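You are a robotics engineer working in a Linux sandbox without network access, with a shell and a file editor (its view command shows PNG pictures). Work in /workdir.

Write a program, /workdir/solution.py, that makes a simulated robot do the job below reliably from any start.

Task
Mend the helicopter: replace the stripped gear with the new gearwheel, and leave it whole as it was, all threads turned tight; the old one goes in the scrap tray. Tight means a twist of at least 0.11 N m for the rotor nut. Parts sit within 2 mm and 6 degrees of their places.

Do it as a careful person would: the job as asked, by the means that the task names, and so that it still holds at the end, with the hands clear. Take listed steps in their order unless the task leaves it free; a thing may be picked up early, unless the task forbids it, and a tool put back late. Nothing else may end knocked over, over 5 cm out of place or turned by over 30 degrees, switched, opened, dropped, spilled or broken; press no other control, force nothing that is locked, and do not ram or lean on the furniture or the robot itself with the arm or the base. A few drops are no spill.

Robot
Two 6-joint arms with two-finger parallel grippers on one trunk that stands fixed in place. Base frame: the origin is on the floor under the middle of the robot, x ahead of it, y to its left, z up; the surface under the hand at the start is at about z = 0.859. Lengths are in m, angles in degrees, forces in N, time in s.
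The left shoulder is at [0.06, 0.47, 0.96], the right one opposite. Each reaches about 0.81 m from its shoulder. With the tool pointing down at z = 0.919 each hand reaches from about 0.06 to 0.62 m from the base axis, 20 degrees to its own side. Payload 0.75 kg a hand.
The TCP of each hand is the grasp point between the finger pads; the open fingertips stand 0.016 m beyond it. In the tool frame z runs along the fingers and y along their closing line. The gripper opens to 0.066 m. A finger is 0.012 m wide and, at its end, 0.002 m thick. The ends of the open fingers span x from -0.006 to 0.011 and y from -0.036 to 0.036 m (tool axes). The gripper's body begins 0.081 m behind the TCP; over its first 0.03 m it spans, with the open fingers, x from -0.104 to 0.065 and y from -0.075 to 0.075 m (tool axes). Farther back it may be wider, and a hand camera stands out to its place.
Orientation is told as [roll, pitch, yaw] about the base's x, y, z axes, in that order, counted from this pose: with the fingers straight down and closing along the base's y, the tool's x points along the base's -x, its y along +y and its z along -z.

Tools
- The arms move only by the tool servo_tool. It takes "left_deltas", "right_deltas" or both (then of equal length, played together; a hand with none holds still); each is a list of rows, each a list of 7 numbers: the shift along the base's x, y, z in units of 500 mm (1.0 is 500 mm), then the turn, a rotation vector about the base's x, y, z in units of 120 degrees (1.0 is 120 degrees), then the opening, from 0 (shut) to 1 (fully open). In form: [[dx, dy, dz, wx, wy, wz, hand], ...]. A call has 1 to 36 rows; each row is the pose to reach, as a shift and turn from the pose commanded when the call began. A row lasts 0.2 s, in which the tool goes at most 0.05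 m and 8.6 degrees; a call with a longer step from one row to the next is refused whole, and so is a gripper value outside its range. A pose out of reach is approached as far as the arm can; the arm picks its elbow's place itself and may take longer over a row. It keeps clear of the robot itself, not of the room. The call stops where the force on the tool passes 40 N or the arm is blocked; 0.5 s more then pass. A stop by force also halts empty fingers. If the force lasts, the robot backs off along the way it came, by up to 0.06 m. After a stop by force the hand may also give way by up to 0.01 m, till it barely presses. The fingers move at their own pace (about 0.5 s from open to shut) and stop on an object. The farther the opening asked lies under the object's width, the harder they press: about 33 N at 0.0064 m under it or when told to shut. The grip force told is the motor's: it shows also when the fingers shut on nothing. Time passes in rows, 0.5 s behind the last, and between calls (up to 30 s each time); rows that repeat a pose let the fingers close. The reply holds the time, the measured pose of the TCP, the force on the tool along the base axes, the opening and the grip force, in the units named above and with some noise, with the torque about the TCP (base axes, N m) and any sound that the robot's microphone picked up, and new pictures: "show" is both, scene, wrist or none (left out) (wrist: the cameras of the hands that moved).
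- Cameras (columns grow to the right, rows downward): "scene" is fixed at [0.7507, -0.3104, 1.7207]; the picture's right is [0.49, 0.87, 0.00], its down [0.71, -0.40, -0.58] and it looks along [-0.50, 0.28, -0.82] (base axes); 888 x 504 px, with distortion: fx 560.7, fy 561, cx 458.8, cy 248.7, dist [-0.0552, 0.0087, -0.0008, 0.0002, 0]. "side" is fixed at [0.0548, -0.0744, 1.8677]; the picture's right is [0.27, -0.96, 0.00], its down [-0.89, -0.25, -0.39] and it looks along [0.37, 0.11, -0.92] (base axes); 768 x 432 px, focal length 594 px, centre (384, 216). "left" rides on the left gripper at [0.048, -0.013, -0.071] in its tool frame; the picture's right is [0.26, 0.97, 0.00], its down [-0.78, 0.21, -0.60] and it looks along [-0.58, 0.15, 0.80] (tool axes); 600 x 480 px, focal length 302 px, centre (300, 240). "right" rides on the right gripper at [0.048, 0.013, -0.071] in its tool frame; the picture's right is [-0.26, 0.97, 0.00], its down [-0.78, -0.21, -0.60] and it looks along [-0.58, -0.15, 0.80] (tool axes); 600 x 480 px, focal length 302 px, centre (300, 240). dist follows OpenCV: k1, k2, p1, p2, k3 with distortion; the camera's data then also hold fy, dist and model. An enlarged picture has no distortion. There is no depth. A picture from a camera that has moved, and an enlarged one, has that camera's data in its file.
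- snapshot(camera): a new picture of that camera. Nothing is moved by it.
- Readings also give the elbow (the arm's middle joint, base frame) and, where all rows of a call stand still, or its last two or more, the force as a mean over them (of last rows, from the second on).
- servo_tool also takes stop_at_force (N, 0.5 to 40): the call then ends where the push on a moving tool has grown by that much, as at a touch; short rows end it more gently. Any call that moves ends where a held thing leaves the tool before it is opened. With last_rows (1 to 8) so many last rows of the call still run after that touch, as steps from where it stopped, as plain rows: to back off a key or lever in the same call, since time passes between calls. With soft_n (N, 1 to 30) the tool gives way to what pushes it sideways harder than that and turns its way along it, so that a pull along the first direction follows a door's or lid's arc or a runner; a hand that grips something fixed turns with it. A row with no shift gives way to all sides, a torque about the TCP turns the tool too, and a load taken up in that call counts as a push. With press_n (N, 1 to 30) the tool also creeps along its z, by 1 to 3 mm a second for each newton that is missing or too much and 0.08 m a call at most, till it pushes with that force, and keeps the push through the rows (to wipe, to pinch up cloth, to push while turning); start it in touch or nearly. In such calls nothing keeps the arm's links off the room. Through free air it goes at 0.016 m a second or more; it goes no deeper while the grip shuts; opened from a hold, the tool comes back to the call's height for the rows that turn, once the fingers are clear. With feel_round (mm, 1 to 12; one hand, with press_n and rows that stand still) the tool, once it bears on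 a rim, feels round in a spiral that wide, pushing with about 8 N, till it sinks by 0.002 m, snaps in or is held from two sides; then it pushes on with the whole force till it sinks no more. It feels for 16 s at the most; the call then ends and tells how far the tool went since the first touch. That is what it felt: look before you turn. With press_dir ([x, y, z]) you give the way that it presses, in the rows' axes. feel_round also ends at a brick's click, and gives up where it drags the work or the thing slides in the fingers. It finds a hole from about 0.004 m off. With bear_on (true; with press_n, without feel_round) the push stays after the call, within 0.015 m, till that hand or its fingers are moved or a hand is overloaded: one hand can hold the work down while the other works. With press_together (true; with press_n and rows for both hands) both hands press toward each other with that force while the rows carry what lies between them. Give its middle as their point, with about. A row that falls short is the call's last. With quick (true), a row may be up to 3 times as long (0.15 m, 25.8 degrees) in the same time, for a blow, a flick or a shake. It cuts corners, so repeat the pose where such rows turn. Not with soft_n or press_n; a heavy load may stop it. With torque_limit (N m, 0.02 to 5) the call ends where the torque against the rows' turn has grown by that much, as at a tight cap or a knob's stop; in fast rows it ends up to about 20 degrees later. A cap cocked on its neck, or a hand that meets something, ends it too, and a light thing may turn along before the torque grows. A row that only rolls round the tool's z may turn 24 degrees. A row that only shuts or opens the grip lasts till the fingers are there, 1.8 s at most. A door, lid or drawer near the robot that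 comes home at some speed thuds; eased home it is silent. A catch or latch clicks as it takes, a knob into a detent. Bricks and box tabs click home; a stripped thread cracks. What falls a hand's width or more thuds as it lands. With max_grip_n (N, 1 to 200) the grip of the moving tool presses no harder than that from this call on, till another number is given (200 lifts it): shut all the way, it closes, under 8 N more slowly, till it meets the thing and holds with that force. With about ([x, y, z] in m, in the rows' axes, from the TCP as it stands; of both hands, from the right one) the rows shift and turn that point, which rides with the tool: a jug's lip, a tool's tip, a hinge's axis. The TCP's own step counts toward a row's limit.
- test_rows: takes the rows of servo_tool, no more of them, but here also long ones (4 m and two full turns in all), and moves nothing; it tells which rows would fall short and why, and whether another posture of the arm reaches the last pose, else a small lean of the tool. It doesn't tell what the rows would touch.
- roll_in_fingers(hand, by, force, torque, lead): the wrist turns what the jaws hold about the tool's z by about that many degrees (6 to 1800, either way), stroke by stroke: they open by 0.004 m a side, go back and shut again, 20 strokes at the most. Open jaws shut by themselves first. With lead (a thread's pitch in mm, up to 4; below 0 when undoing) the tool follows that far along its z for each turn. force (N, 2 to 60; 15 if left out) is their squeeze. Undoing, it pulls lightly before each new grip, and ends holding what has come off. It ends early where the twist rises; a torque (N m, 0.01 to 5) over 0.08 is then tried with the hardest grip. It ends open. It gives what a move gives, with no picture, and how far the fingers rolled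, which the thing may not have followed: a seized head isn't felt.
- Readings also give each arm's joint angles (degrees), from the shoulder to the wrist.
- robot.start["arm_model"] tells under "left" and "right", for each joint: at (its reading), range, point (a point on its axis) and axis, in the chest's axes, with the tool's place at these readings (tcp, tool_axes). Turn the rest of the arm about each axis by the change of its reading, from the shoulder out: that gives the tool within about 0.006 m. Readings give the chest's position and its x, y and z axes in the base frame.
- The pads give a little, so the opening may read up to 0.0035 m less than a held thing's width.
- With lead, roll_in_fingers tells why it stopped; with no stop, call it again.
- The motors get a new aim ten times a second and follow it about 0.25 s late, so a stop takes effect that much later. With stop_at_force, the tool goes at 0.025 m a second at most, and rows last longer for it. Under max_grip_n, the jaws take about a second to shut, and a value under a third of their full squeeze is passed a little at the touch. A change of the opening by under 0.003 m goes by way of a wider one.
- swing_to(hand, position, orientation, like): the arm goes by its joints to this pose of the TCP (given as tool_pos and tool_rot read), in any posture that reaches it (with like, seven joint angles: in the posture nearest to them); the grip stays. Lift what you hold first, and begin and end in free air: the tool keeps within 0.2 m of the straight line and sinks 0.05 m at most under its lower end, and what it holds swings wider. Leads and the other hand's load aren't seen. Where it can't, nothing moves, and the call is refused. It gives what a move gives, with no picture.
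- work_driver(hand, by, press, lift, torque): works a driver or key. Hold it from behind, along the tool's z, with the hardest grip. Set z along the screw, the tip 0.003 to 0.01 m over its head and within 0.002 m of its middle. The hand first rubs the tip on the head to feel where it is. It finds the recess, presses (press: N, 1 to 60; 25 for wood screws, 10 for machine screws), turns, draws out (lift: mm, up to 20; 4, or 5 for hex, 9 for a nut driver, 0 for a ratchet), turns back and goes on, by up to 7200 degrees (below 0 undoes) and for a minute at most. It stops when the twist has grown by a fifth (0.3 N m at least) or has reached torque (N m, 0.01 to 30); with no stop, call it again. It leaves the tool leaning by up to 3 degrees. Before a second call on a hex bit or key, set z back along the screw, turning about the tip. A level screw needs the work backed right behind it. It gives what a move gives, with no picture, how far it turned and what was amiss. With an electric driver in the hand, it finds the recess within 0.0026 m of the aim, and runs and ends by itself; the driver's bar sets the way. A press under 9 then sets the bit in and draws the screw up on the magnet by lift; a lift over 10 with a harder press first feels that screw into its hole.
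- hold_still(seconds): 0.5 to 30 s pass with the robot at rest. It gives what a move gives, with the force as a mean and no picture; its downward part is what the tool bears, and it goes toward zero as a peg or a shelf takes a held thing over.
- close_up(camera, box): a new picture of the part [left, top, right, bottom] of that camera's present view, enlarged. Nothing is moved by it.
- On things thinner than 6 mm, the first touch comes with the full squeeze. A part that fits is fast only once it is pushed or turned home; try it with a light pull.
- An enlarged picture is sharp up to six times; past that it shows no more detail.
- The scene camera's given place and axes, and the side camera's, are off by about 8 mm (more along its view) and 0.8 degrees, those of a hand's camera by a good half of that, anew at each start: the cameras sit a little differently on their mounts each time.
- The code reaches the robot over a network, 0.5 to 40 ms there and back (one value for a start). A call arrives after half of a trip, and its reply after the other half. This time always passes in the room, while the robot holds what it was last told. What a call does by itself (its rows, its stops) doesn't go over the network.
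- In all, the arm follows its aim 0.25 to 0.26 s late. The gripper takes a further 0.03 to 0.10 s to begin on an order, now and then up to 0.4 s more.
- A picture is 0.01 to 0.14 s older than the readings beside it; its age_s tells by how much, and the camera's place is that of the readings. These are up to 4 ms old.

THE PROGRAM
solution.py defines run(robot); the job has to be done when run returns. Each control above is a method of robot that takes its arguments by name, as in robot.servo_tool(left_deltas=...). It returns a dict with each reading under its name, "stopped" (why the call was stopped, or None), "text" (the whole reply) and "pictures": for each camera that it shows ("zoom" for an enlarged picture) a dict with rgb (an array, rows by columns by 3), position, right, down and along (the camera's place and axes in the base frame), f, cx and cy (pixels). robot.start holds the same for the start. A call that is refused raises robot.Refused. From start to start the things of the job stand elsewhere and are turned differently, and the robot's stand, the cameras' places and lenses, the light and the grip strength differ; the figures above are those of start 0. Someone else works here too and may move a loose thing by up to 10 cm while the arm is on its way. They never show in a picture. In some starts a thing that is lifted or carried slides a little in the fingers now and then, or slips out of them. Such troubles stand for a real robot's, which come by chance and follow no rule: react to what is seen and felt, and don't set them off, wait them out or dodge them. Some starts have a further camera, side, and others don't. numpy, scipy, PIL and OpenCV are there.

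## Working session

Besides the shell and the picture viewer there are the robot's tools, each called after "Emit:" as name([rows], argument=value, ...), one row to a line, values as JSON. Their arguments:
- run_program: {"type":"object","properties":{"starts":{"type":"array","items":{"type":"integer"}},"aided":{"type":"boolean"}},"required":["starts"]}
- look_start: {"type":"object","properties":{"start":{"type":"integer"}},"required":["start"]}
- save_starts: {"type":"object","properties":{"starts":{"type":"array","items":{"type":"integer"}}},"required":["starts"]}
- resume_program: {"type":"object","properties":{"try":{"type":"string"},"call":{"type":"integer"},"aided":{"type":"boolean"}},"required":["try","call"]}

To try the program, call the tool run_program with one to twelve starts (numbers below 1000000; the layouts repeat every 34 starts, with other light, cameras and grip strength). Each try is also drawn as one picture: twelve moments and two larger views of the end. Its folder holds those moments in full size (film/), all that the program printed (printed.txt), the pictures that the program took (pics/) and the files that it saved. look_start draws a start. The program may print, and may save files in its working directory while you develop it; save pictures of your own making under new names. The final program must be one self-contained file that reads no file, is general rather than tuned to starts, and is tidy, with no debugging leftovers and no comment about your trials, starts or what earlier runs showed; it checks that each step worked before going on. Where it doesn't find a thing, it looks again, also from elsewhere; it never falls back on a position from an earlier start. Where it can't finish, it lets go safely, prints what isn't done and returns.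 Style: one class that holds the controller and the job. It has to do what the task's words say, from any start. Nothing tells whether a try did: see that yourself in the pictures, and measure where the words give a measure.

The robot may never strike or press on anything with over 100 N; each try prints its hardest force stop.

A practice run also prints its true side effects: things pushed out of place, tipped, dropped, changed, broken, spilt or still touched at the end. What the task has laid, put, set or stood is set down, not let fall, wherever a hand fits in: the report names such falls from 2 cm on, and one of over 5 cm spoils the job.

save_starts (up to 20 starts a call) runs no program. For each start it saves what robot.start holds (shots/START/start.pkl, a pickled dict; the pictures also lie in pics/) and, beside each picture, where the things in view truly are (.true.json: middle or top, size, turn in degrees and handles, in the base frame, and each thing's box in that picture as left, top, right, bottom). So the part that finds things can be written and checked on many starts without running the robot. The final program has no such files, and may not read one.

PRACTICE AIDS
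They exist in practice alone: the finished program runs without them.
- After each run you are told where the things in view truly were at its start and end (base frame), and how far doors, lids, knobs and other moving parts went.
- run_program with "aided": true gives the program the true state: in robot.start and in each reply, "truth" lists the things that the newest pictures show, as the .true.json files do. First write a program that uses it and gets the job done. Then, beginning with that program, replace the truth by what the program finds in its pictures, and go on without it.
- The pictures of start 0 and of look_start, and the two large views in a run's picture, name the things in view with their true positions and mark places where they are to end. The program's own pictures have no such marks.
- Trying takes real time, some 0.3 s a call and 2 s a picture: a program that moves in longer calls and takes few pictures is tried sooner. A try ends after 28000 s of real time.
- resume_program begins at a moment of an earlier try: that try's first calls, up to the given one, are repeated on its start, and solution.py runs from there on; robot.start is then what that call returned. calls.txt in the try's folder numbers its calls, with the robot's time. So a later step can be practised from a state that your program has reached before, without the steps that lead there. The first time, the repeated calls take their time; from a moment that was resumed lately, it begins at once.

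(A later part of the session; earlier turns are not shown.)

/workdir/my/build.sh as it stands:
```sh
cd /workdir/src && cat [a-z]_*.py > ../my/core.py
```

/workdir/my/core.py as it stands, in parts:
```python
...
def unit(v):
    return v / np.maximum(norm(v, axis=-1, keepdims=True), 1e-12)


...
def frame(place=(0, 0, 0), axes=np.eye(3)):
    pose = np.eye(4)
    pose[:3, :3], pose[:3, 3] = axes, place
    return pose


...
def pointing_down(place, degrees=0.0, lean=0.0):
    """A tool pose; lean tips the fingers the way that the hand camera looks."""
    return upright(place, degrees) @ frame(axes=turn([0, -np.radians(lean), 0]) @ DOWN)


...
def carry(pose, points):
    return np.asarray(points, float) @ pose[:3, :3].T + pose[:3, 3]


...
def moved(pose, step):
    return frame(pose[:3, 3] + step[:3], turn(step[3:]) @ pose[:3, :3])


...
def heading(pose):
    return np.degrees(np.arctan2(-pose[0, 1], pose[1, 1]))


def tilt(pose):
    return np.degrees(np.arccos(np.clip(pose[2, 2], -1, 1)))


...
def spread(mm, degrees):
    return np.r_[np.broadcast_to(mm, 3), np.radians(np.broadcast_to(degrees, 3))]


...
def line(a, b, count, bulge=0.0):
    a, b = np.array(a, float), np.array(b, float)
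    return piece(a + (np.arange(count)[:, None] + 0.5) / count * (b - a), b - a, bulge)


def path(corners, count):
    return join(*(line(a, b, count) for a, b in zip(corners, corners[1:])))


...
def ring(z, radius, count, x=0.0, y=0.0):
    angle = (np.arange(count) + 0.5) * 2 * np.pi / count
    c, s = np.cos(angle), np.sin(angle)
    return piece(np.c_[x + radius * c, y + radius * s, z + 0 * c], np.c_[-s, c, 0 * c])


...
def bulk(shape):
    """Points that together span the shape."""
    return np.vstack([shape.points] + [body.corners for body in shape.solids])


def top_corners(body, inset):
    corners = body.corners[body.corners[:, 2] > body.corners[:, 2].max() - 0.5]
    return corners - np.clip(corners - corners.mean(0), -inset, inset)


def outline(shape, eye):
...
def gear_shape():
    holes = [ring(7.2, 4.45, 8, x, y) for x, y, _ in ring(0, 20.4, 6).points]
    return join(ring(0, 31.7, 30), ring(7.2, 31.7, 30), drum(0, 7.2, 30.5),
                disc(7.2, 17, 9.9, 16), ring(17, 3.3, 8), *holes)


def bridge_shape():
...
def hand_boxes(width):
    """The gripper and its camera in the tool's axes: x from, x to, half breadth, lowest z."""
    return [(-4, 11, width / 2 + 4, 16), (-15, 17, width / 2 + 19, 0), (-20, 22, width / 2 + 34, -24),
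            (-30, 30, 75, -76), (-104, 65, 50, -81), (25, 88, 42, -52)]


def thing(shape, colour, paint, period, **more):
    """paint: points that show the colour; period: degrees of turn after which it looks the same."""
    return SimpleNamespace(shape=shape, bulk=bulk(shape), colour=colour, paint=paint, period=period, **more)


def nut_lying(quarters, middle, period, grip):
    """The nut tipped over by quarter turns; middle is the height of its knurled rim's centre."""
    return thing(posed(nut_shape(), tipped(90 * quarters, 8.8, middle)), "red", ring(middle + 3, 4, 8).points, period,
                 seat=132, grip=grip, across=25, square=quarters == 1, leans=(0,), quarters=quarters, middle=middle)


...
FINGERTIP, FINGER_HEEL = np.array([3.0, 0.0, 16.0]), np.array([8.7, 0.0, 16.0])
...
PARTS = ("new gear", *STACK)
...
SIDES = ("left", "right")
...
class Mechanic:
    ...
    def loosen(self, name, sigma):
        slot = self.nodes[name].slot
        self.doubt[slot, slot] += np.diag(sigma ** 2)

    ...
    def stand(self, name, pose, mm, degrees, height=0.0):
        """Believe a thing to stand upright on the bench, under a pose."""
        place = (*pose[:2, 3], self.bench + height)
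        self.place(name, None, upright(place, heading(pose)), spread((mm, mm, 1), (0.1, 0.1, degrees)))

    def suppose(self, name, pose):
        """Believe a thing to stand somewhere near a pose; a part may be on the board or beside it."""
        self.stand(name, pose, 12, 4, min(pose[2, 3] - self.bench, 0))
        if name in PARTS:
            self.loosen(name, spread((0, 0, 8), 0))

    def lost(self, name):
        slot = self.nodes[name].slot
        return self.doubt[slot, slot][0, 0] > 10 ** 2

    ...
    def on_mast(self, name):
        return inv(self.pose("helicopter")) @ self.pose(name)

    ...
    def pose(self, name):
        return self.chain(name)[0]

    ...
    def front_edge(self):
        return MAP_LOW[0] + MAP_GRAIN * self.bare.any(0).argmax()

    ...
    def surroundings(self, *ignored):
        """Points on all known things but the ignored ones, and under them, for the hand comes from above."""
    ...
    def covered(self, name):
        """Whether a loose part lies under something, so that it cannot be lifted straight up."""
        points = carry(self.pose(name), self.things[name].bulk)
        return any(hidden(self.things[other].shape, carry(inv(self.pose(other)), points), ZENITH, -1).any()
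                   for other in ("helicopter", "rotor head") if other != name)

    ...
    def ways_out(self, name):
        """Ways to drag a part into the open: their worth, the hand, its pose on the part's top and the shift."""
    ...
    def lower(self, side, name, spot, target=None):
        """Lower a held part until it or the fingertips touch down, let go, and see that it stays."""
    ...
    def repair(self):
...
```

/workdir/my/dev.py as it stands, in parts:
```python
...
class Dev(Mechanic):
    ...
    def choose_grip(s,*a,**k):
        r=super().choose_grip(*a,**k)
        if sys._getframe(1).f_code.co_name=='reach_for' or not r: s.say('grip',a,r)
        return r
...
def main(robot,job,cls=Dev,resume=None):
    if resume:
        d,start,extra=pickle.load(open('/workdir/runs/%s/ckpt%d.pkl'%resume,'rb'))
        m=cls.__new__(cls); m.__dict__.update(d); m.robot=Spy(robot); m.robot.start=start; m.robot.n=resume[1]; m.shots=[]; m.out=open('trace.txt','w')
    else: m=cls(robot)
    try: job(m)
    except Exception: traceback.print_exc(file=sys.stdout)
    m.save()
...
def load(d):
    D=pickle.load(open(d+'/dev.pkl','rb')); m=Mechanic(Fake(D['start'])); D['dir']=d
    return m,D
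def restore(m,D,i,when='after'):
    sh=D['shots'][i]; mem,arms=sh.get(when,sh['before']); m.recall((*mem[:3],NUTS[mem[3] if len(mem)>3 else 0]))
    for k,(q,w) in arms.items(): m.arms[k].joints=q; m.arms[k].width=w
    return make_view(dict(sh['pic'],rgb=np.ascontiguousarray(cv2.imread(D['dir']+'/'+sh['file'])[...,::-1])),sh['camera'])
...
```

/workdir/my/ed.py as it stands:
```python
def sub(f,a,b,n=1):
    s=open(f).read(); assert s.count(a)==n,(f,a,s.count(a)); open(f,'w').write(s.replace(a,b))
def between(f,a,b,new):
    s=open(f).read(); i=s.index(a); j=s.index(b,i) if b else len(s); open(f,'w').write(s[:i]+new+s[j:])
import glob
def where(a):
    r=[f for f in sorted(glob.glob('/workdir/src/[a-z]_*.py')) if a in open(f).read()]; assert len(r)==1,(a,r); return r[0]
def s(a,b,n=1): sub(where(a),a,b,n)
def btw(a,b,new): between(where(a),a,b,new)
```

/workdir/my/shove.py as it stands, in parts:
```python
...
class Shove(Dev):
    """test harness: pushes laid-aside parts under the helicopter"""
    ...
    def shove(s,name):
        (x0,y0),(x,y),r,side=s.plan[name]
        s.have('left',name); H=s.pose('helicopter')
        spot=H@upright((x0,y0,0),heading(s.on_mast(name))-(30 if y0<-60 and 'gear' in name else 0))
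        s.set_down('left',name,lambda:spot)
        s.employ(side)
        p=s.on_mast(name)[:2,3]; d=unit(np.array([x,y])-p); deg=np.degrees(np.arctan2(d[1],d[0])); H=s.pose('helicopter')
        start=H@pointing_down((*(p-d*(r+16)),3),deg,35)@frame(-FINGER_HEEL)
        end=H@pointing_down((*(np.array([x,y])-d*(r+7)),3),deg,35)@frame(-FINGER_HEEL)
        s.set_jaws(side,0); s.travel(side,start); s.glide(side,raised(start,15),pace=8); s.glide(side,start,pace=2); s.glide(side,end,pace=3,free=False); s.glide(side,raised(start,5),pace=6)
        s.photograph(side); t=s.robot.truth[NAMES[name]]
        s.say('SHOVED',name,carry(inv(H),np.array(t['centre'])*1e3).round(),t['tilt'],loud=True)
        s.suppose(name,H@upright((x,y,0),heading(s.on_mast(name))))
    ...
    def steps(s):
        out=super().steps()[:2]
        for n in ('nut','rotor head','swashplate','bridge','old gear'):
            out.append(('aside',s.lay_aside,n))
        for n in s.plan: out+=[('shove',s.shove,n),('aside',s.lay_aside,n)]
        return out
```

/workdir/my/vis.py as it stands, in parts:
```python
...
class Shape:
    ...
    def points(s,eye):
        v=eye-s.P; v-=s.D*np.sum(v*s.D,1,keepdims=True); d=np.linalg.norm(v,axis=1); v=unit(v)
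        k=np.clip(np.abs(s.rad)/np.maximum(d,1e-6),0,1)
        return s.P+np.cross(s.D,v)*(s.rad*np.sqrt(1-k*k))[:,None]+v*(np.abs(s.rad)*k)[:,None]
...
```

```bash
cd /workdir/my; python3 - <<'E'
from ed import *
btw('def hand_boxes(width):','def thing(','''def room_for_hand(points, width):
    """How far points, given in the tool's axes, keep from the sides of the fingers, the gripper and its camera."""
    x, y, z = points.T
    up = np.clip(16 - z, 0, 76)
    # x from, x to, half breadth, lowest z
    sections = [(-4 - 0.35 * up, 12 + 0.2 * up, width / 2 + 4.5 + 0.44 * up, 16),
                (-30, 30, 75, -76), (-104, 65, 50, -81), (25, 88, 42, -52)]
    return min(np.max([back - x, x - front, np.abs(y) - half], axis=0)[z < bottom + 6].min(initial=25)
               for back, front, half, bottom in sections)


''')
btw('        x, y, z = carry(inv(pose), obstacles).T','        if room < -3:','''        room = room_for_hand(carry(inv(pose), obstacles), width)
''')
s('''FINGERTIP, FINGER_HEEL = np.array([3.0, 0.0, 16.0]), np.array([8.7, 0.0, 16.0])
''','''FINGERTIP = np.array([3.0, 0.0, 16.0])
''')
s('''            for side, degrees, lean in product(SIDES, range(0, 360, 30), (10, 25)):
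                touch = pointing_down(top, degrees, lean) @ frame(-FINGER_HEEL)
                merit = min(self.merit(side, hand, 0, obstacles) for hand in (touch, frame(shift) @ touch))
''','''            for side, degrees, lean in product(SIDES, range(0, 360, 30), np.radians([10, 27])):
                touch = moved(pointing_down(top, degrees), np.r_[0, 0, 0, lean * np.cross((0, 0, 1), unit(shift))])
                touch = touch @ frame(-FINGERTIP - (5, 2, 0) * (unit(shift) @ touch[:3, :3]))
                merit = min(self.merit(side, hand, 0, obstacles) for hand in (touch, frame(shift) @ touch))
''')
E
bash build.sh; sed -i 's/FINGER_HEEL/np.array([8.7,0,16])/g' shove.py; cat > t6.py <<'E'
from dev import *
import time
for d,n in (('032_start214','old gear'),('031_start214','old gear'),('033_start214','nut'),('033_start217','nut'),('029_start9','nut')):
    m,D=load('../runs/'+d); N=len(D['shots']); v=restore(m,D,N-1); m.bare=D['bare']; m.bench=m.pose('helicopter')[2,3]
    print(d,m.on_mast(n)[:3,3],m.things['nut'].quarters,[(k) for k in PARTS if m.covered(k)]); m.mishaps=5
    print([m.choose_grip(s,n,x) for s in SIDES for x in (0,1)]); m.mishaps=0
    t=time.time(); W=sorted(m.ways_out(n),key=lambda w:-w[0])
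    for w,side,T,sh in W[:3]: print('  ',round(w,1),side,carry(inv(m.pose('helicopter'))@T,FINGERTIP),round(heading(T)),round(180-tilt(T)),sh,round(room_for_hand(carry(inv(T),m.surroundings(n)),0),1))
E
python3 t6.py
```

```text
032_start214 [ -14.69 -375.49    5.  ] 0 ['new gear', 'bridge', 'swashplate', 'rotor head', 'nut']
[None, None, (180, 10), (350, 18)]
   13.7 right [ -14.34 -398.53   12.55] 0 10 [  7.18 -54.53   0.  ] 14.5
   12.6 right [ -37.72 -375.83   12.58] 90 10 [-54.53  -7.18   0.  ] 15.0
   12.0 right [   7.01 -385.7    12.53] 90 10 [54.53 -7.18  0.  ] 13.8
031_start214 [  -1.09 -145.99   -2.42] 0 ['old gear']
[None, None, None, None]
   59.5 right [ -23.19 -156.16    5.61] -91 27 [-54.53  -7.18   0.  ] 18.8
   58.8 right [ -23.99 -144.2     5.76] 58 27 [-54.53   7.18   0.  ] 13.9
   58.6 right [ -22.1  -145.07    6.78] -1 27 [-54.53   7.18   0.  ] 15.1
033_start214 [-10.17 115.36  -4.01] 0 ['nut']
[None, None, None, None]
   18.7 left [-14.68 119.83  10.24] 27 27 [-50.81  21.05   0.  ] -0.1
   17.8 left [-15.42 120.26   9.97] 58 27 [-54.53   7.18   0.  ] -0.1
   17.7 left [-15.42 120.26   9.97] -122 27 [-54.53   7.18   0.  ] -0.1
033_start217 [-14.09 110.69  -4.49] 0 ['nut']
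[None, None, None, None]
   23.6 left [-19.21 105.6    9.5 ] -58 27 [-54.53  -7.18   0.  ] 5.0
   23.5 left [-18.95 108.25   9.77] -57 27 [-54.53   7.18   0.  ] 3.7
   14.8 left [-19.66 109.3    9.34] -89 27 [-54.53   7.18   0.  ] 1.8
029_start9 [  0.51  -1.6  146.01] 0 ['old gear', 'bridge', 'swashplate', 'rotor head']
[(210, 0), (260, 18), None, (60, 30)]
   34.4 left [ -5.48  -4.02 160.62] -57 27 [-50.81  21.05   0.  ] 25.0
   34.3 left [ -4.9   -4.41 159.71] -60 10 [-50.81  21.05   0.  ] 25.0
   33.9 left [ -3.55  -3.84 159.9 ] -30 10 [-50.81  21.05   0.  ] 25.0
```

```bash
cd /workdir/my; python3 - <<'E'
from ed import *
btw('    def suppose(','    def lost(','''    def suppose(self, name, pose):
        """Believe a thing to stand somewhere near a pose; at the board's edge a part may lie lower."""
        brink = name in PARTS and pose[0, 3] < self.front_edge() + 30
        self.stand(name, pose, 12, 4, brink * min(pose[2, 3] - self.bench, 0))
        self.loosen(name, spread((0, 0, 8 if brink else 2), 0))

''')
E
bash build.sh; cat > ../solution.py <<'E'
import sys; sys.path.insert(0,'/workdir/my')
from shove import *
Shove.plan={'swashplate':((-75,100),(-18,110),17,'left'),'nut':((-70,110),(-18,108),12,'left')}
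Shove.aside=3
def run(robot): main(robot,lambda m:m.repair(),Shove)
E
sed -i "s/for n in ('nut','rotor head','swashplate','bridge','old gear'):/for n in ('nut','rotor head','swashplate','bridge','old gear')[:s.aside]:/; s/    plan={}/    plan={}; aside=5/" shove.py
```

```text
(no output)
```

Emit:
run_program(starts=[214,217], aided=true)

```text
start 214: the program ran to its end; ended at 1204 s after 494 calls; force stops 0; side effects: none; picture: runs/034_start214/film.png
truly, at the start (base frame, m): gearwheel middle [0.322, 0.199, 0.876], turned 179.0 degrees; bearing bridge middle [0.448, 0.12, 0.945], turned -90.0 degrees; swashplate middle [0.448, 0.12, 0.961], turned -90.0 degrees; rotor head middle [0.448, 0.12, 0.985], turned -90.0 degrees; rotor nut middle [0.448, 0.12, 1.006], turned -90.0 degrees; stripped gear middle [0.448, 0.12, 0.928], turned -90.0 degrees; scrap tray top [0.413, -0.265, 0.872], turned -90.0 degrees; model helicopter middle [0.448, 0.042, 0.938], turned -90.0 degrees; scrap tray middle [0.413, -0.265, 0.881], turned -90.0 degrees; nut driver middle [0.605, 0.27, 0.877], turned 180.0 degrees
truly, at the end (base frame, m): gearwheel middle [0.32, 0.201, 0.876], turned 177.0 degrees; bearing bridge middle [0.453, 0.119, 0.945], turned -97.0 degrees; swashplate middle [0.452, 0.213, 0.877], turned -72.0 degrees; rotor head middle [0.446, 0.464, 0.883], turned -89.0 degrees; rotor nut middle [0.524, 0.357, 0.874], turned 30.0 degrees; stripped gear middle [0.453, 0.119, 0.928], turned -97.0 degrees; scrap tray top [0.413, -0.265, 0.872], turned -90.0 degrees; white battery plug middle [0.607, 0.56, 0.872], turned 179.0 degrees; white battery minus lead middle [0.609, 0.633, 0.872]; white battery plus lead middle [0.616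, 0.633, 0.872]; scrap tray middle [0.413, -0.265, 0.881], turned -90.0 degrees
truly, parts that move: pitch stick turns from 0 (shut) to 27 (open) degrees: -0 at the start, -0 to -0 on the way, -0 at the end; roll gimbal turns from 0 (shut) to 25 (open) degrees: 0 at the start, 0 to 0 on the way, 0 at the end; tape measure hook slides from 0 (shut) to 50 (open) mm: -0 at the start, -0 to -0 on the way, -0 at the end; rear left motor turns from 0 (shut) to 360 (open) degrees: -0 at the start, -0 to -0 on the way, -0 at the end; throttle stick turns from -27 (shut) to 27 (open) degrees: -27 at the start, -27 to -27 on the way, -27 at the end; transmitter power switch turns from -12 (shut) to 12 (open) degrees: -12 at the start, -12 to -12 on the way, -12 at the end; temperature dial turns from 0 (shut) to 240 (open) degrees: 0 at the start, 0 to 0 on the way, 0 at the end; yaw gimbal turns from 0 (shut) to 25 (open) degrees: 0 at the start, 0 to 0 on the way, 0 at the end
266 SLIP swashplate g 7.2 height 152 on mast [128. 283.] moved (tool x,y) [ 1. 23.] ([0.582, 0.406, 0.877], 0)
Trying again: the swashplate slipped out of the fingers.
Trying again: the swashplate was not where it had been.
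316 SHOVED swashplate [-23. 122.   9.] 0
322 DRAG swashplate 67 left -119 27 [-44.  33.   0.]
334  dragged [ 7. -5.  0.] 0
Trying again: the swashplate could not be gripped where it lay.
340 DRAG swashplate 61 left -119 27 [-44.  33.   0.]
349  dragged [ 4. -2.  0.] 0
Trying again: the swashplate could not be gripped where it lay.
355 DRAG swashplate 57 left -88 27 [-51.  21.   0.]
366  dragged [ 8. -3.  0.] 0
Trying again: the swashplate could not be gripped where it lay.
372 DRAG swashplate 44 left -88 27 [-51.  21.   0.]
382  dragged [ 6. -3.  0.] 0
Trying again: the swashplate could not be gripped where it lay.
388 DRAG swashplate 17 left -57 27 [-55.   7.   0.]
397  dragged [ 4. -2.  0.] 0
Trying again: the swashplate could not be gripped where it lay.
403 DRAG swashplate 21 left -57 27 [-55.   7.   0.]
413  dragged [ 2. -2.  0.] 0
Trying again: the swashplate could not be gripped where it lay.
419 DRAG swashplate 15 left -57 27 [-55.   7.   0.]
428  dragged [ 4. -3.  0.] 0
Trying again: the swashplate could not be gripped where it lay.
437 DRAG swashplate 5 left -121 27 [-51.  21.   0.]
449  dragged [ 4. -3.  0.] 0
Trying again: the swashplate could not be gripped where it lay.
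458 DRAG swashplate 5 left -88 27 [-51.  21.   0.]
471  dragged [-1. -1.  0.] 0
Trying again: the swashplate could not be gripped where it lay.
480 DRAG swashplate 10 left -88 27 [-51.  21.   0.]
490  dragged [ 1. -2.  0.] 0
Trying again: the swashplate could not be gripped where it lay.
Stopped: it went wrong again and again. Not done: aside; shove; aside.

start 217: the program ran to its end; ended at 906 s after 390 calls; force stops 0; side effects: none; picture: runs/034_start217/film.png
truly, at the start (base frame, m): gearwheel middle [0.302, 0.259, 0.876], turned 5.0 degrees; bearing bridge middle [0.398, 0.07, 0.945], turned -90.0 degrees; swashplate middle [0.398, 0.07, 0.961], turned -90.0 degrees; rotor head middle [0.398, 0.07, 0.985], turned -90.0 degrees; rotor nut middle [0.398, 0.07, 1.006], turned -90.0 degrees; stripped gear middle [0.398, 0.07, 0.928], turned -90.0 degrees; scrap tray top [0.363, -0.315, 0.872], turned -90.0 degrees; model helicopter middle [0.398, -0.008, 0.938], turned -90.0 degrees; scrap tray middle [0.363, -0.315, 0.881], turned -90.0 degrees; nut driver middle [0.555, 0.22, 0.877], turned 180.0 degrees; speed controller board middle [0.59, 0.09, 0.882], turned -90.0 degrees; flight battery middle [0.615, 0.291, 0.883], turned 91.0 degrees
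truly, at the end (base frame, m): gearwheel middle [0.302, 0.259, 0.876], turned 5.0 degrees; bearing bridge middle [0.398, 0.07, 0.945], turned -90.0 degrees; swashplate middle [0.394, 0.187, 0.877], turned 19.0 degrees; rotor head middle [0.379, 0.417, 0.883], turned -90.0 degrees; rotor nut middle [0.494, 0.299, 0.874], turned 30.0 degrees; stripped gear middle [0.398, 0.07, 0.928], turned -90.0 degrees; scrap tray top [0.363, -0.315, 0.872], turned -90.0 degrees; white battery minus lead middle [0.559, 0.583, 0.872]; white battery plug middle [0.557, 0.51, 0.872], turned 179.0 degrees; scrap tray middle [0.363, -0.315, 0.881], turned -90.0 degrees; white battery plus lead middle [0.566, 0.583, 0.872]; flight battery middle [0.558, 0.679, 0.883], turned -91.0 degrees; blue battery plug middle [0.61, 0.46, 0.872], turned 1.0 degrees; orange battery minus lead middle [0.629, 0.623, 0.872]; orange battery plug middle [0.631, 0.55, 0.872], turned -178.0 degrees; tape measure middle [0.504, 0.854, 0.881], turned -114.0 degrees
truly, parts that move: pitch stick turns from 0 (shut) to 27 (open) degrees: -0 at the start, -0 to -0 on the way, -0 at the end; roll gimbal turns from 0 (shut) to 25 (open) degrees: 0 at the start, 0 to 0 on the way, 0 at the end; tape measure hook slides from 0 (shut) to 50 (open) mm: -0 at the start, -0 to -0 on the way, -0 at the end; rear left motor turns from 0 (shut) to 360 (open) degrees: -0 at the start, -0 to -0 on the way, -0 at the end; temperature dial turns from 0 (shut) to 240 (open) degrees: 0 at the start, 0 to 0 on the way, 0 at the end; throttle stick turns from -27 (shut) to 27 (open) degrees: -27 at the start, -27 to -27 on the way, -27 at the end; transmitter power switch turns from -12 (shut) to 12 (open) degrees: -12 at the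 start, -12 to -12 on the way, -12 at the end; yaw gimbal turns from 0 (shut) to 25 (open) degrees: 0 at the start, 0 to 0 on the way, 0 at the end
245 SHOVED swashplate [-32. 114.   8.] 0
251 DRAG swashplate 56 left -91 27 [-55.  -7.   0.]
264  dragged [5. 0. 0.] 0
Trying again: the swashplate could not be gripped where it lay.
270 DRAG swashplate 52 left -91 27 [-55.  -7.   0.]
280  dragged [ 6. -1.  0.] 0
Trying again: the swashplate could not be gripped where it lay.
286 DRAG swashplate 46 left -91 27 [-55.  -7.   0.]
295  dragged [ 1. -1.  0.] 0
Trying again: the swashplate could not be gripped where it lay.
301 DRAG swashplate 47 left -89 27 [-55.   7.   0.]
310  dragged [ 3. -3.  0.] 0
Trying again: the swashplate could not be gripped where it lay.
316 DRAG swashplate 46 left -89 27 [-55.   7.   0.]
327  dragged [ 3. -1.  0.] 0
Trying again: the swashplate could not be gripped where it lay.
333 DRAG swashplate 42 left -89 27 [-55.   7.   0.]
343  dragged [ 0. -1.  0.] 0
Trying again: the swashplate could not be gripped where it lay.
351 DRAG swashplate 46 left -89 27 [-55.   7.   0.]
Trying again: the swashplate was not where it had been.
360 DRAG swashplate 46 left -89 27 [-55.   7.   0.]
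Trying again: the swashplate was not where it had been.
369 DRAG swashplate 46 left -89 27 [-55.   7.   0.]
Trying again: the swashplate was not where it had been.
378 DRAG swashplate 47 left -89 27 [-55.   7.   0.]
Trying again: the swashplate was not where it had been.
Stopped: it went wrong again and again. Not done: aside; shove; aside.
```

```bash
cd /workdir/my; grep -A32 -m1 DRAG ../runs/034_start217/trace.txt | cut -c1-190; python3 dev.py ../runs/034_start217 3 'range(53,62)'
```

```text
251 DRAG swashplate 56 left -91 27 [-55.  -7.   0.]
254   see#51 swashplate in None True [0.43, 0.43, 0.4] [385.2 202.  868. ] h 108.2 t 0.0 [0.376, 0.194, 0.877] 16.0 0
256   see#52 swashplate in None True [0.53] [385.2 201.5 867.8] h 107.0 t 0.0 [0.376, 0.194, 0.877] 16.0 0
261   settle 4 [0.6 0.1 1.4]
262   push miss [ 0.5  1.9 -0.9] tip [-86.68 113.93   6.42] yaw -90.6 tilt 27.2 F [4.7, -5.7, -2.6] Tz -0.08 w 0.0 g 0.0 
264  dragged [5. 0. 0.] 0
264 MISHAP lay_aside swashplate the swashplate could not be gripped where it lay
268   see#54 swashplate in None True [-0.01, 0.42, 0.4, 0.18, 0.12, 0.37, 0.37, 0.12] [387.1 201.6 868.4] h 106.8 t 0.0 [0.381, 0.194, 0.877] 17.0 0
270   see#55 swashplate in None True [0.43, 0.44, 0.39] [388.1 201.5 867.4] h 107.0 t 0.0 [0.381, 0.194, 0.877] 17.0 0
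270 grip ('left', 'swashplate') None
270 grip ('left', 'swashplate', True) None
270 grip ('right', 'swashplate') None
270 grip ('right', 'swashplate', True) None
270 DRAG swashplate 52 left -91 27 [-55.  -7.   0.]
273   see#56 swashplate in None True [0.45, 0.45, 0.41] [388.5 201.5 867.2] h 107.8 t 0.0 [0.381, 0.194, 0.877] 17.0 0
275   see#57 swashplate in None True [0.49] [389.6 201.3 867. ] h 107.7 t 0.0 [0.381, 0.194, 0.877] 17.0 0
277   settle 1 [-0.9  0.5  1.1]
278   push miss [1.4 1.1 0.7] tip [-83.06 113.52   6.82] yaw -90.9 tilt 26.9 F [3.4, -5.1, -1.8] Tz -0.14 w 0.1 g 0.0 
280  dragged [ 6. -1.  0.] 0
280 MISHAP lay_aside swashplate the swashplate could not be gripped where it lay
284   see#59 swashplate in None True [-0.0, 0.38, 0.36, 0.37, 0.14, 0.34, 0.34, 0.13] [391.2 200.4 868. ] h 111.6 t 0.0 [0.387, 0.193, 0.877] 20.0 0
286   see#60 swashplate in None True [0.37, 0.38, 0.35] [391.8 200.5 867.7] h 111.8 t 0.0 [0.387, 0.193, 0.877] 20.0 0
286 grip ('left', 'swashplate') None
286 grip ('left', 'swashplate', True) None
286 grip ('right', 'swashplate') None
286 grip ('right', 'swashplate', True) None
286 DRAG swashplate 46 left -91 27 [-55.  -7.   0.]
289   see#61 swashplate in None True [0.44, 0.44, 0.39] [392.7 200.4 867.5] h 111.7 t 0.0 [0.387, 0.193, 0.877] 20.0 0
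291   see#62 swashplate in None True [0.52] [393.7 199.6 867.1] h 110.6 t 0.0 [0.387, 0.193, 0.877] 20.0 0
292   settle 0 [ 0.1 -0.6  0.3]
293   push miss [ 1.4  2.4 -0.1] tip [-77.7  110.96   5.43] yaw -90.7 tilt 27.2 F [4.7, -5.6, -2.3] Tz -0.06 w 0.2 g 0.0 
295  dragged [ 1. -1.  0.] 0
295 MISHAP lay_aside swashplate the swashplate could not be gripped where it lay
94
```

View /workdir/my/m.png

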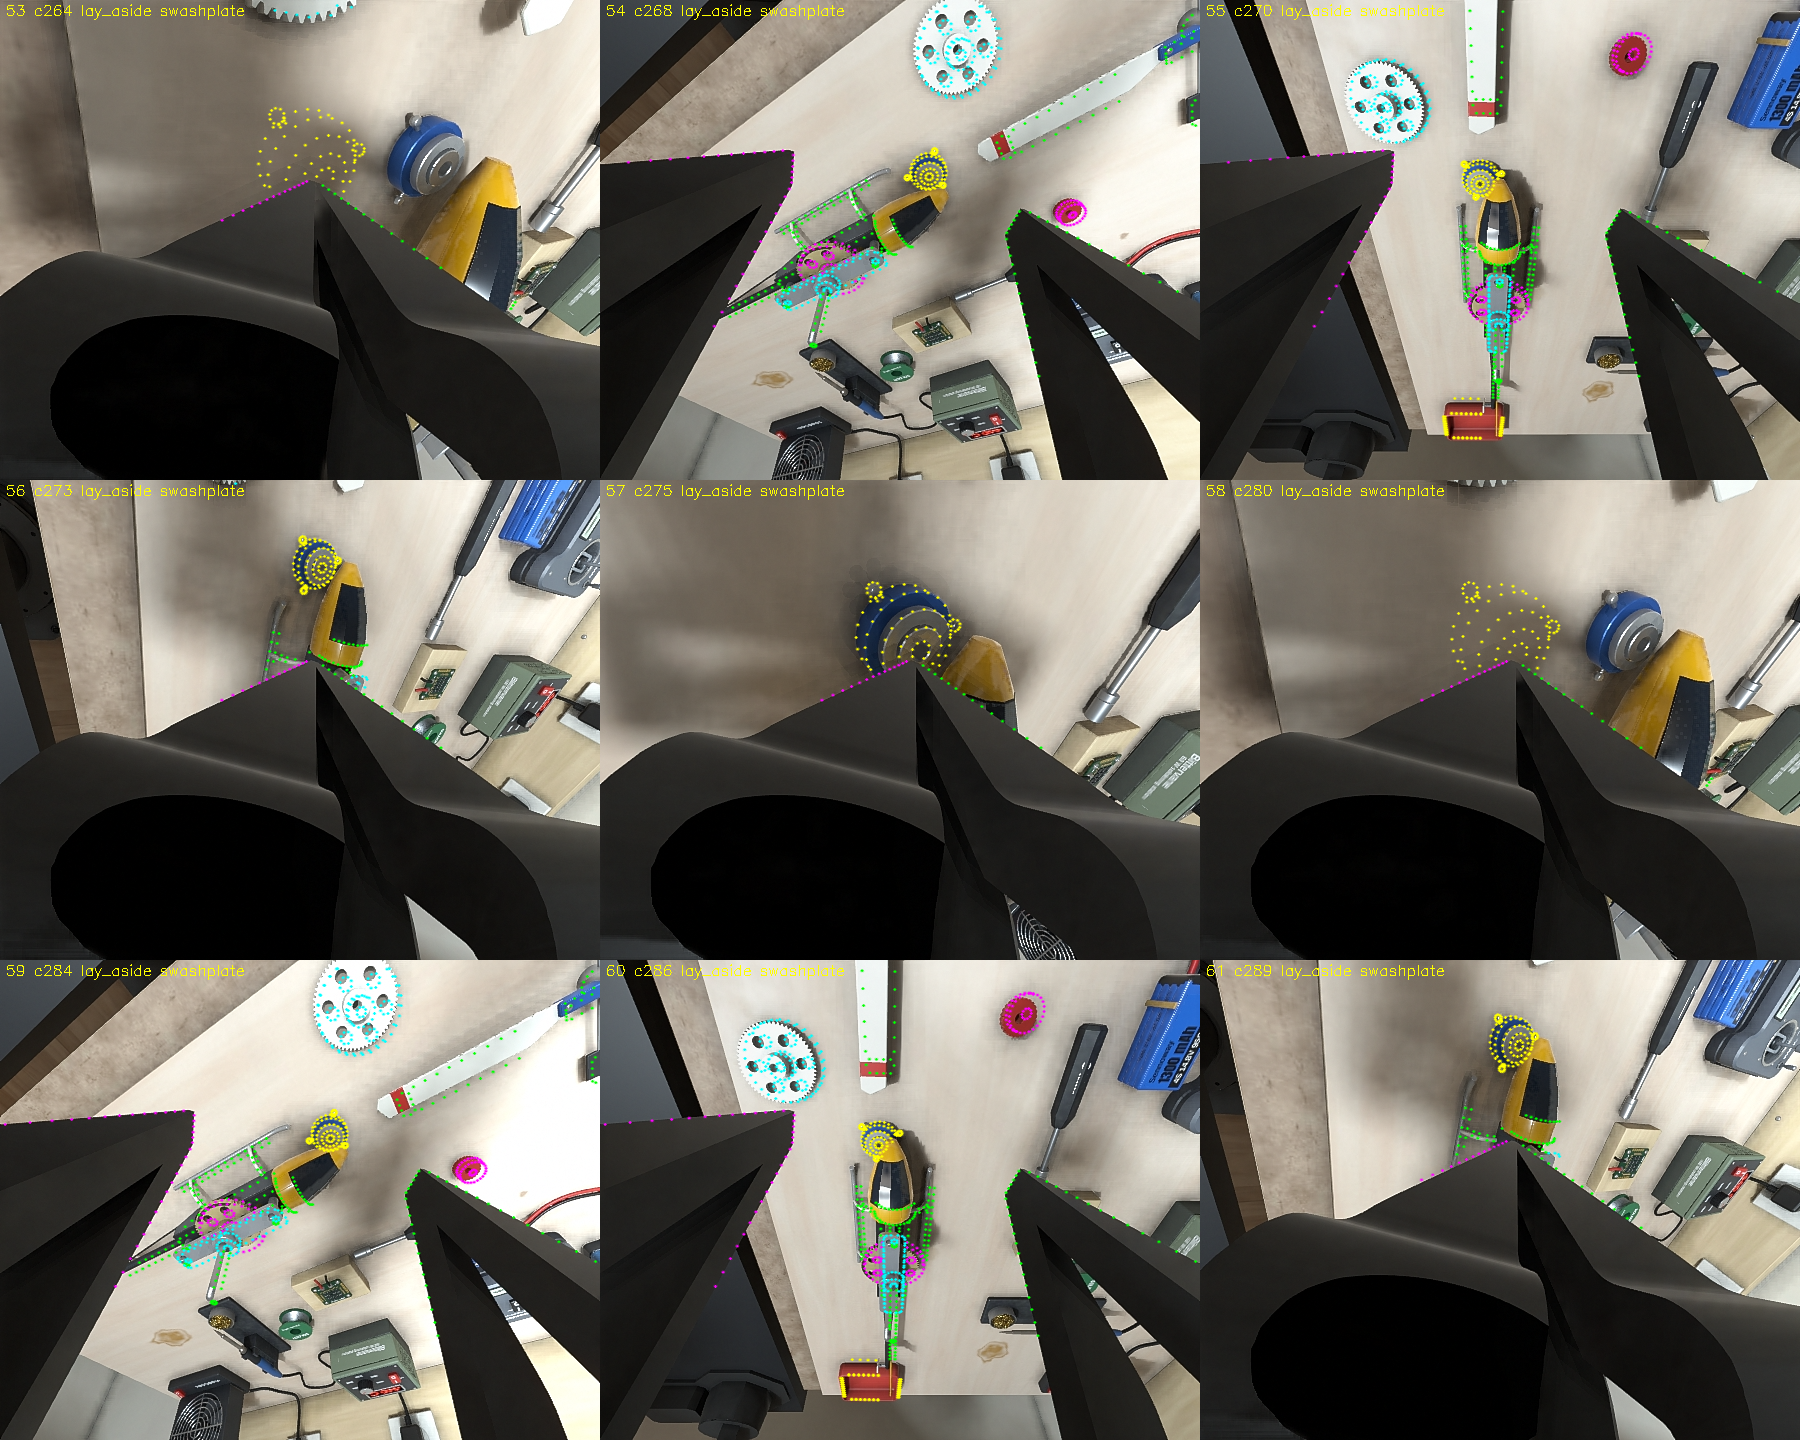

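```bash
cd /workdir/my; python3 - <<'E'
from ed import *
btw('def top_corners(','def outline(','')
btw('def thing(','def nut_lying(','''def thing(shape, colour, paint, period, **more):
    """paint: points that show the colour; period: degrees of turn after which it looks the same."""
    more.setdefault("top", ring(bulk(shape)[:, 2].max(), 4, 12).points)
    return SimpleNamespace(shape=shape, bulk=bulk(shape), colour=colour, paint=paint, period=period, **more)


def gear(colour):
    return thing(gear_shape(), colour, ring(7.2, 13.5, 12).points, 60,
                 seat=52, grip=9.5, across=20, square=False, leans=(0, 10, 20, 30), top=ring(7.2, 25, 24).points)


''')
btw('    "old gear": thing(','    "swashplate": thing(','''    "old gear": gear("yellow"),
    "new gear": gear("plain"),
    "bridge": thing(bridge_shape(), "plain", line((0, -48, 5), (0, 48, 5), 8).points, 180,
                    seat=70, grip=3.0, across=20, square=True, leans=(0, 10, 20), top=[(0, -45, 5), (0, 45, 5)]),
''')
s('''# across: its width there; square: the jaws must close along its x; leans: how the hand may lean.
''','''# across: its width there; square: the jaws must close along its x; leans: how the hand may lean;
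# top: where a fingertip can press on it without tipping it.
''')
s('''        tops = carry(pose, np.vstack([top_corners(body, 4) for body in self.things[name].shape.solids]))
''','''        tops = carry(pose, self.things[name].top)
''')
E
bash build.sh; python3 t6.py; cat > ../solution.py <<'E'
import sys; sys.path.insert(0,'/workdir/my')
from shove import *
Shove.plan={'swashplate':((-75,110),(-20,115),17,'left'),'nut':((-70,110),(-20,110),12,'left')}
Shove.aside=3
def run(robot): main(robot,lambda m:m.repair(),Shove)
E
```

```text
032_start214 [ -14.69 -375.49    5.  ] 0 ['new gear', 'bridge', 'swashplate', 'rotor head', 'nut']
[None, None, (180, 10), (350, 18)]
   13.7 right [ -11.61 -398.29   12.55] 0 10 [  7.18 -54.53   0.  ] 14.6
   13.4 right [ -16.86 -398.41   12.56] 0 10 [ -7.18 -54.53   0.  ] 15.2
   12.4 right [ -37.48 -378.56   12.58] 90 10 [-54.53  -7.18   0.  ] 15.2
031_start214 [  -1.09 -145.99   -2.42] 0 ['old gear']
[None, None, None, None]
   60.7 right [ -24.37 -148.12    5.61] -91 27 [-54.53  -7.18   0.  ] 20.0
   58.3 right [ -22.   -148.53    6.78] 1 27 [-54.53  -7.18   0.  ] 14.9
   58.2 right [ -21.85 -142.34    6.78] -1 27 [-54.53   7.18   0.  ] 14.9
033_start214 [-10.17 115.36  -4.01] 0 ['nut']
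[None, None, None, None]
   5.0 left [-10.7  115.25  10.83] 122 27 [-43.63  33.48   0.  ] -2.9
   -8.5 left [ -9.59 117.81   9.97] -2 27 [-21.05  50.81   0.  ] -2.7
   -10.7 left [ -9.38 115.74  10.99] 119 27 [-21.05  50.81   0.  ] -2.3
033_start217 [-14.09 110.69  -4.49] 0 ['nut']
[None, None, None, None]
   9.7 left [-15.71 110.01   9.77] -57 27 [-54.53   7.18   0.  ] 0.3
   7.0 left [-15.88 108.86   9.5 ] -58 27 [-54.53  -7.18   0.  ] 0.8
   6.2 left [-16.56 110.     9.5 ] -88 27 [-50.81  21.05   0.  ] -0.8
029_start9 [  0.51  -1.6  146.01] 0 ['old gear', 'bridge', 'swashplate', 'rotor head']
[(210, 0), (260, 18), None, (60, 30)]
   34.4 left [ -0.93  -2.99 160.6 ] -57 27 [-50.81  21.05   0.  ] 25.0
   34.3 left [ -0.36  -3.38 159.7 ] -60 10 [-50.81  21.05   0.  ] 25.0
   33.9 left [  1.    -2.81 159.88] -30 10 [-50.81  21.05   0.  ] 25.0
```

Emit:
run_program(starts=[214,217], aided=true)

```text
start 214: the program ran to its end; ended at 1052 s after 435 calls; force stops 0; side effects: none; picture: runs/035_start214/film.png
truly, at the start (base frame, m): gearwheel middle [0.322, 0.199, 0.876], turned 179.0 degrees; bearing bridge middle [0.448, 0.12, 0.945], turned -90.0 degrees; swashplate middle [0.448, 0.12, 0.961], turned -90.0 degrees; rotor head middle [0.448, 0.12, 0.985], turned -90.0 degrees; rotor nut middle [0.448, 0.12, 1.006], turned -90.0 degrees; stripped gear middle [0.448, 0.12, 0.928], turned -90.0 degrees; scrap tray top [0.413, -0.265, 0.872], turned -90.0 degrees; model helicopter middle [0.448, 0.042, 0.938], turned -90.0 degrees; scrap tray middle [0.413, -0.265, 0.881], turned -90.0 degrees; nut driver middle [0.605, 0.27, 0.877], turned 180.0 degrees
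truly, at the end (base frame, m): gearwheel middle [0.322, 0.199, 0.876], turned 173.0 degrees; bearing bridge middle [0.448, 0.112, 0.945], turned -105.0 degrees; swashplate middle [0.455, 0.226, 0.877], turned 27.0 degrees; rotor head middle [0.428, 0.459, 0.883], turned -92.0 degrees; rotor nut middle [0.537, 0.361, 0.874], turned 26.0 degrees; stripped gear middle [0.448, 0.112, 0.928], turned -105.0 degrees; scrap tray top [0.413, -0.265, 0.872], turned -90.0 degrees; white battery plug middle [0.607, 0.56, 0.872], turned 179.0 degrees; white battery minus lead middle [0.609, 0.633, 0.872]; white battery plus lead middle [0.616, 0.633, 0.872]; scrap tray middle [0.413, -0.265, 0.881], turned -90.0 degrees
truly, parts that move: pitch stick turns from 0 (shut) to 27 (open) degrees: -0 at the start, -0 to -0 on the way, -0 at the end; roll gimbal turns from 0 (shut) to 25 (open) degrees: 0 at the start, 0 to 0 on the way, 0 at the end; tape measure hook slides from 0 (shut) to 50 (open) mm: -0 at the start, -0 to -0 on the way, -0 at the end; rear left motor turns from 0 (shut) to 360 (open) degrees: -0 at the start, -0 to -0 on the way, -0 at the end; throttle stick turns from -27 (shut) to 27 (open) degrees: -27 at the start, -27 to -27 on the way, -27 at the end; transmitter power switch turns from -12 (shut) to 12 (open) degrees: -12 at the start, -12 to -12 on the way, -12 at the end; temperature dial turns from 0 (shut) to 240 (open) degrees: 0 at the start, 0 to 0 on the way, 0 at the end; yaw gimbal turns from 0 (shut) to 25 (open) degrees: 0 at the start, 0 to 0 on the way, 0 at the end
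Trying again: the swashplate was not where it had been.
269 SHOVED swashplate [-12. 120.   9.] 0
275 DRAG swashplate 45 left -88 27 [-51.  21.   0.]
286  dragged [3. 0. 0.] 0
Trying again: the swashplate could not be gripped where it lay.
292 DRAG swashplate 40 left -88 27 [-51.  21.   0.]
301  dragged [ 2. -1.  0.] 0
Trying again: the swashplate could not be gripped where it lay.
307 DRAG swashplate 38 left -88 27 [-51.  21.   0.]
318  dragged [ 4. -2.  0.] 0
Trying again: the swashplate could not be gripped where it lay.
324 DRAG swashplate 19 left -88 27 [-51.  21.   0.]
333  dragged [ 2. -1.  0.] 0
Trying again: the swashplate could not be gripped where it lay.
339 DRAG swashplate 10 left -88 27 [-51.  21.   0.]
348  dragged [ 4. -3.  0.] 0
Trying again: the swashplate could not be gripped where it lay.
354 DRAG swashplate -8 left -27 27 [-55.  -7.   0.]
366  dragged [4. 0. 0.] 0
Trying again: the swashplate could not be gripped where it lay.
372 DRAG swashplate 4 left -60 10 [-51.  21.   0.]
381  dragged [ 1. -1.  0.] 0
Trying again: the swashplate could not be gripped where it lay.
387 DRAG swashplate -1 left -28 27 [-55.   7.   0.]
396  dragged [ 2. -1.  0.] 0
Trying again: the swashplate could not be gripped where it lay.
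402 DRAG swashplate 5 left -60 10 [-44.  33.   0.]
412  dragged [2. 0. 0.] 0
Trying again: the swashplate could not be gripped where it lay.
418 DRAG swashplate 3 left -60 10 [-44.  33.   0.]
432  dragged [ 2. -1.  0.] 0
Trying again: the swashplate could not be gripped where it lay.
Stopped: it went wrong again and again. Not done: aside; shove; aside.

start 217: the program ran to its end; ended at 1250 s after 540 calls; force stops 0; side effects: none; picture: runs/035_start217/film.png
truly, at the start (base frame, m): gearwheel middle [0.302, 0.259, 0.876], turned 5.0 degrees; bearing bridge middle [0.398, 0.07, 0.945], turned -90.0 degrees; swashplate middle [0.398, 0.07, 0.961], turned -90.0 degrees; rotor head middle [0.398, 0.07, 0.985], turned -90.0 degrees; rotor nut middle [0.398, 0.07, 1.006], turned -90.0 degrees; stripped gear middle [0.398, 0.07, 0.928], turned -90.0 degrees; scrap tray top [0.363, -0.315, 0.872], turned -90.0 degrees; model helicopter middle [0.398, -0.008, 0.938], turned -90.0 degrees; scrap tray middle [0.363, -0.315, 0.881], turned -90.0 degrees; nut driver middle [0.555, 0.22, 0.877], turned 180.0 degrees; speed controller board middle [0.59, 0.09, 0.882], turned -90.0 degrees; flight battery middle [0.615, 0.291, 0.883], turned 91.0 degrees
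truly, at the end (base frame, m): gearwheel middle [0.302, 0.259, 0.876], turned 5.0 degrees; bearing bridge middle [0.392, 0.062, 0.945], turned -100.0 degrees; swashplate middle [0.52, 0.397, 0.877], turned 91.0 degrees; rotor head middle [0.379, 0.418, 0.883], turned -89.0 degrees; rotor nut middle [0.498, 0.306, 0.874], turned 140.0 degrees; stripped gear middle [0.393, 0.062, 0.928], turned -100.0 degrees; scrap tray top [0.363, -0.315, 0.872], turned -90.0 degrees; white battery minus lead middle [0.559, 0.583, 0.872]; scrap tray middle [0.363, -0.315, 0.881], turned -90.0 degrees; flight battery middle [0.558, 0.679, 0.883], turned -91.0 degrees; white battery plus lead middle [0.566, 0.583, 0.872]; white battery plug middle [0.557, 0.51, 0.872], turned 179.0 degrees; tape measure middle [0.504, 0.854, 0.881], turned -114.0 degrees; orange battery minus lead middle [0.629, 0.623, 0.872]; orange battery plug middle [0.631, 0.55, 0.872], turned -178.0 degrees; blue battery plug middle [0.61, 0.46, 0.872], turned 1.0 degrees
truly, parts that move: pitch stick turns from 0 (shut) to 27 (open) degrees: -0 at the start, -0 to -0 on the way, -0 at the end; roll gimbal turns from 0 (shut) to 25 (open) degrees: 0 at the start, 0 to 0 on the way, 0 at the end; tape measure hook slides from 0 (shut) to 50 (open) mm: -0 at the start, -0 to -0 on the way, -0 at the end; rear left motor turns from 0 (shut) to 360 (open) degrees: -0 at the start, -0 to -0 on the way, -0 at the end; temperature dial turns from 0 (shut) to 240 (open) degrees: 0 at the start, 0 to 0 on the way, 0 at the end; throttle stick turns from -27 (shut) to 27 (open) degrees: -27 at the start, -27 to -27 on the way, -27 at the end; transmitter power switch turns from -12 (shut) to 12 (open) degrees: -12 at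 the start, -12 to -12 on the way, -12 at the end; yaw gimbal turns from 0 (shut) to 25 (open) degrees: 0 at the start, 0 to 0 on the way, 0 at the end
235 SHOVED swashplate [-31. 116.   9.] 0
241 DRAG swashplate 44 left -123 27 [-55.  -7.   0.]
250  dragged [ 1. -1.  0.] 0
Trying again: the swashplate could not be gripped where it lay.
256 DRAG swashplate 46 left -123 27 [-55.  -7.   0.]
267  dragged [2. 0. 0.] 0
Trying again: the swashplate could not be gripped where it lay.
273 DRAG swashplate 48 left -91 27 [-55.  -7.   0.]
282  dragged [ 2. -1.  0.] 0
Trying again: the swashplate could not be gripped where it lay.
288 DRAG swashplate 50 left -91 27 [-55.  -7.   0.]
297  dragged [2. 1. 0.] 0
Trying again: the swashplate could not be gripped where it lay.
303 DRAG swashplate 51 left -91 27 [-55.  -7.   0.]
314  dragged [ 3. -2.  0.] 0
Trying again: the swashplate could not be gripped where it lay.
Trying again: the nut was not where it had been.
405 SHOVED nut [-26. 116.   6.] 0
411 DRAG nut 52 left -91 27 [-55.  -7.   0.]
424  dragged [ 3. -1.  0.] 0
Trying again: the nut could not be gripped where it lay.
430 DRAG nut 50 left -91 27 [-55.  -7.   0.]
439  dragged [3. 0. 0.] 0
Trying again: the nut could not be gripped where it lay.
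445 DRAG nut 49 left -91 27 [-55.  -7.   0.]
454  dragged [2. 0. 0.] 0
Trying again: the nut could not be gripped where it lay.
460 DRAG nut 46 left -91 27 [-55.  -7.   0.]
475  dragged [4. 0. 0.] 0
Trying again: the nut could not be gripped where it lay.
481 DRAG nut 36 left -89 27 [-55.   7.   0.]
490  dragged [ 3. -1.  0.] 0
Trying again: the nut could not be gripped where it lay.
The helicopter is mended.
```

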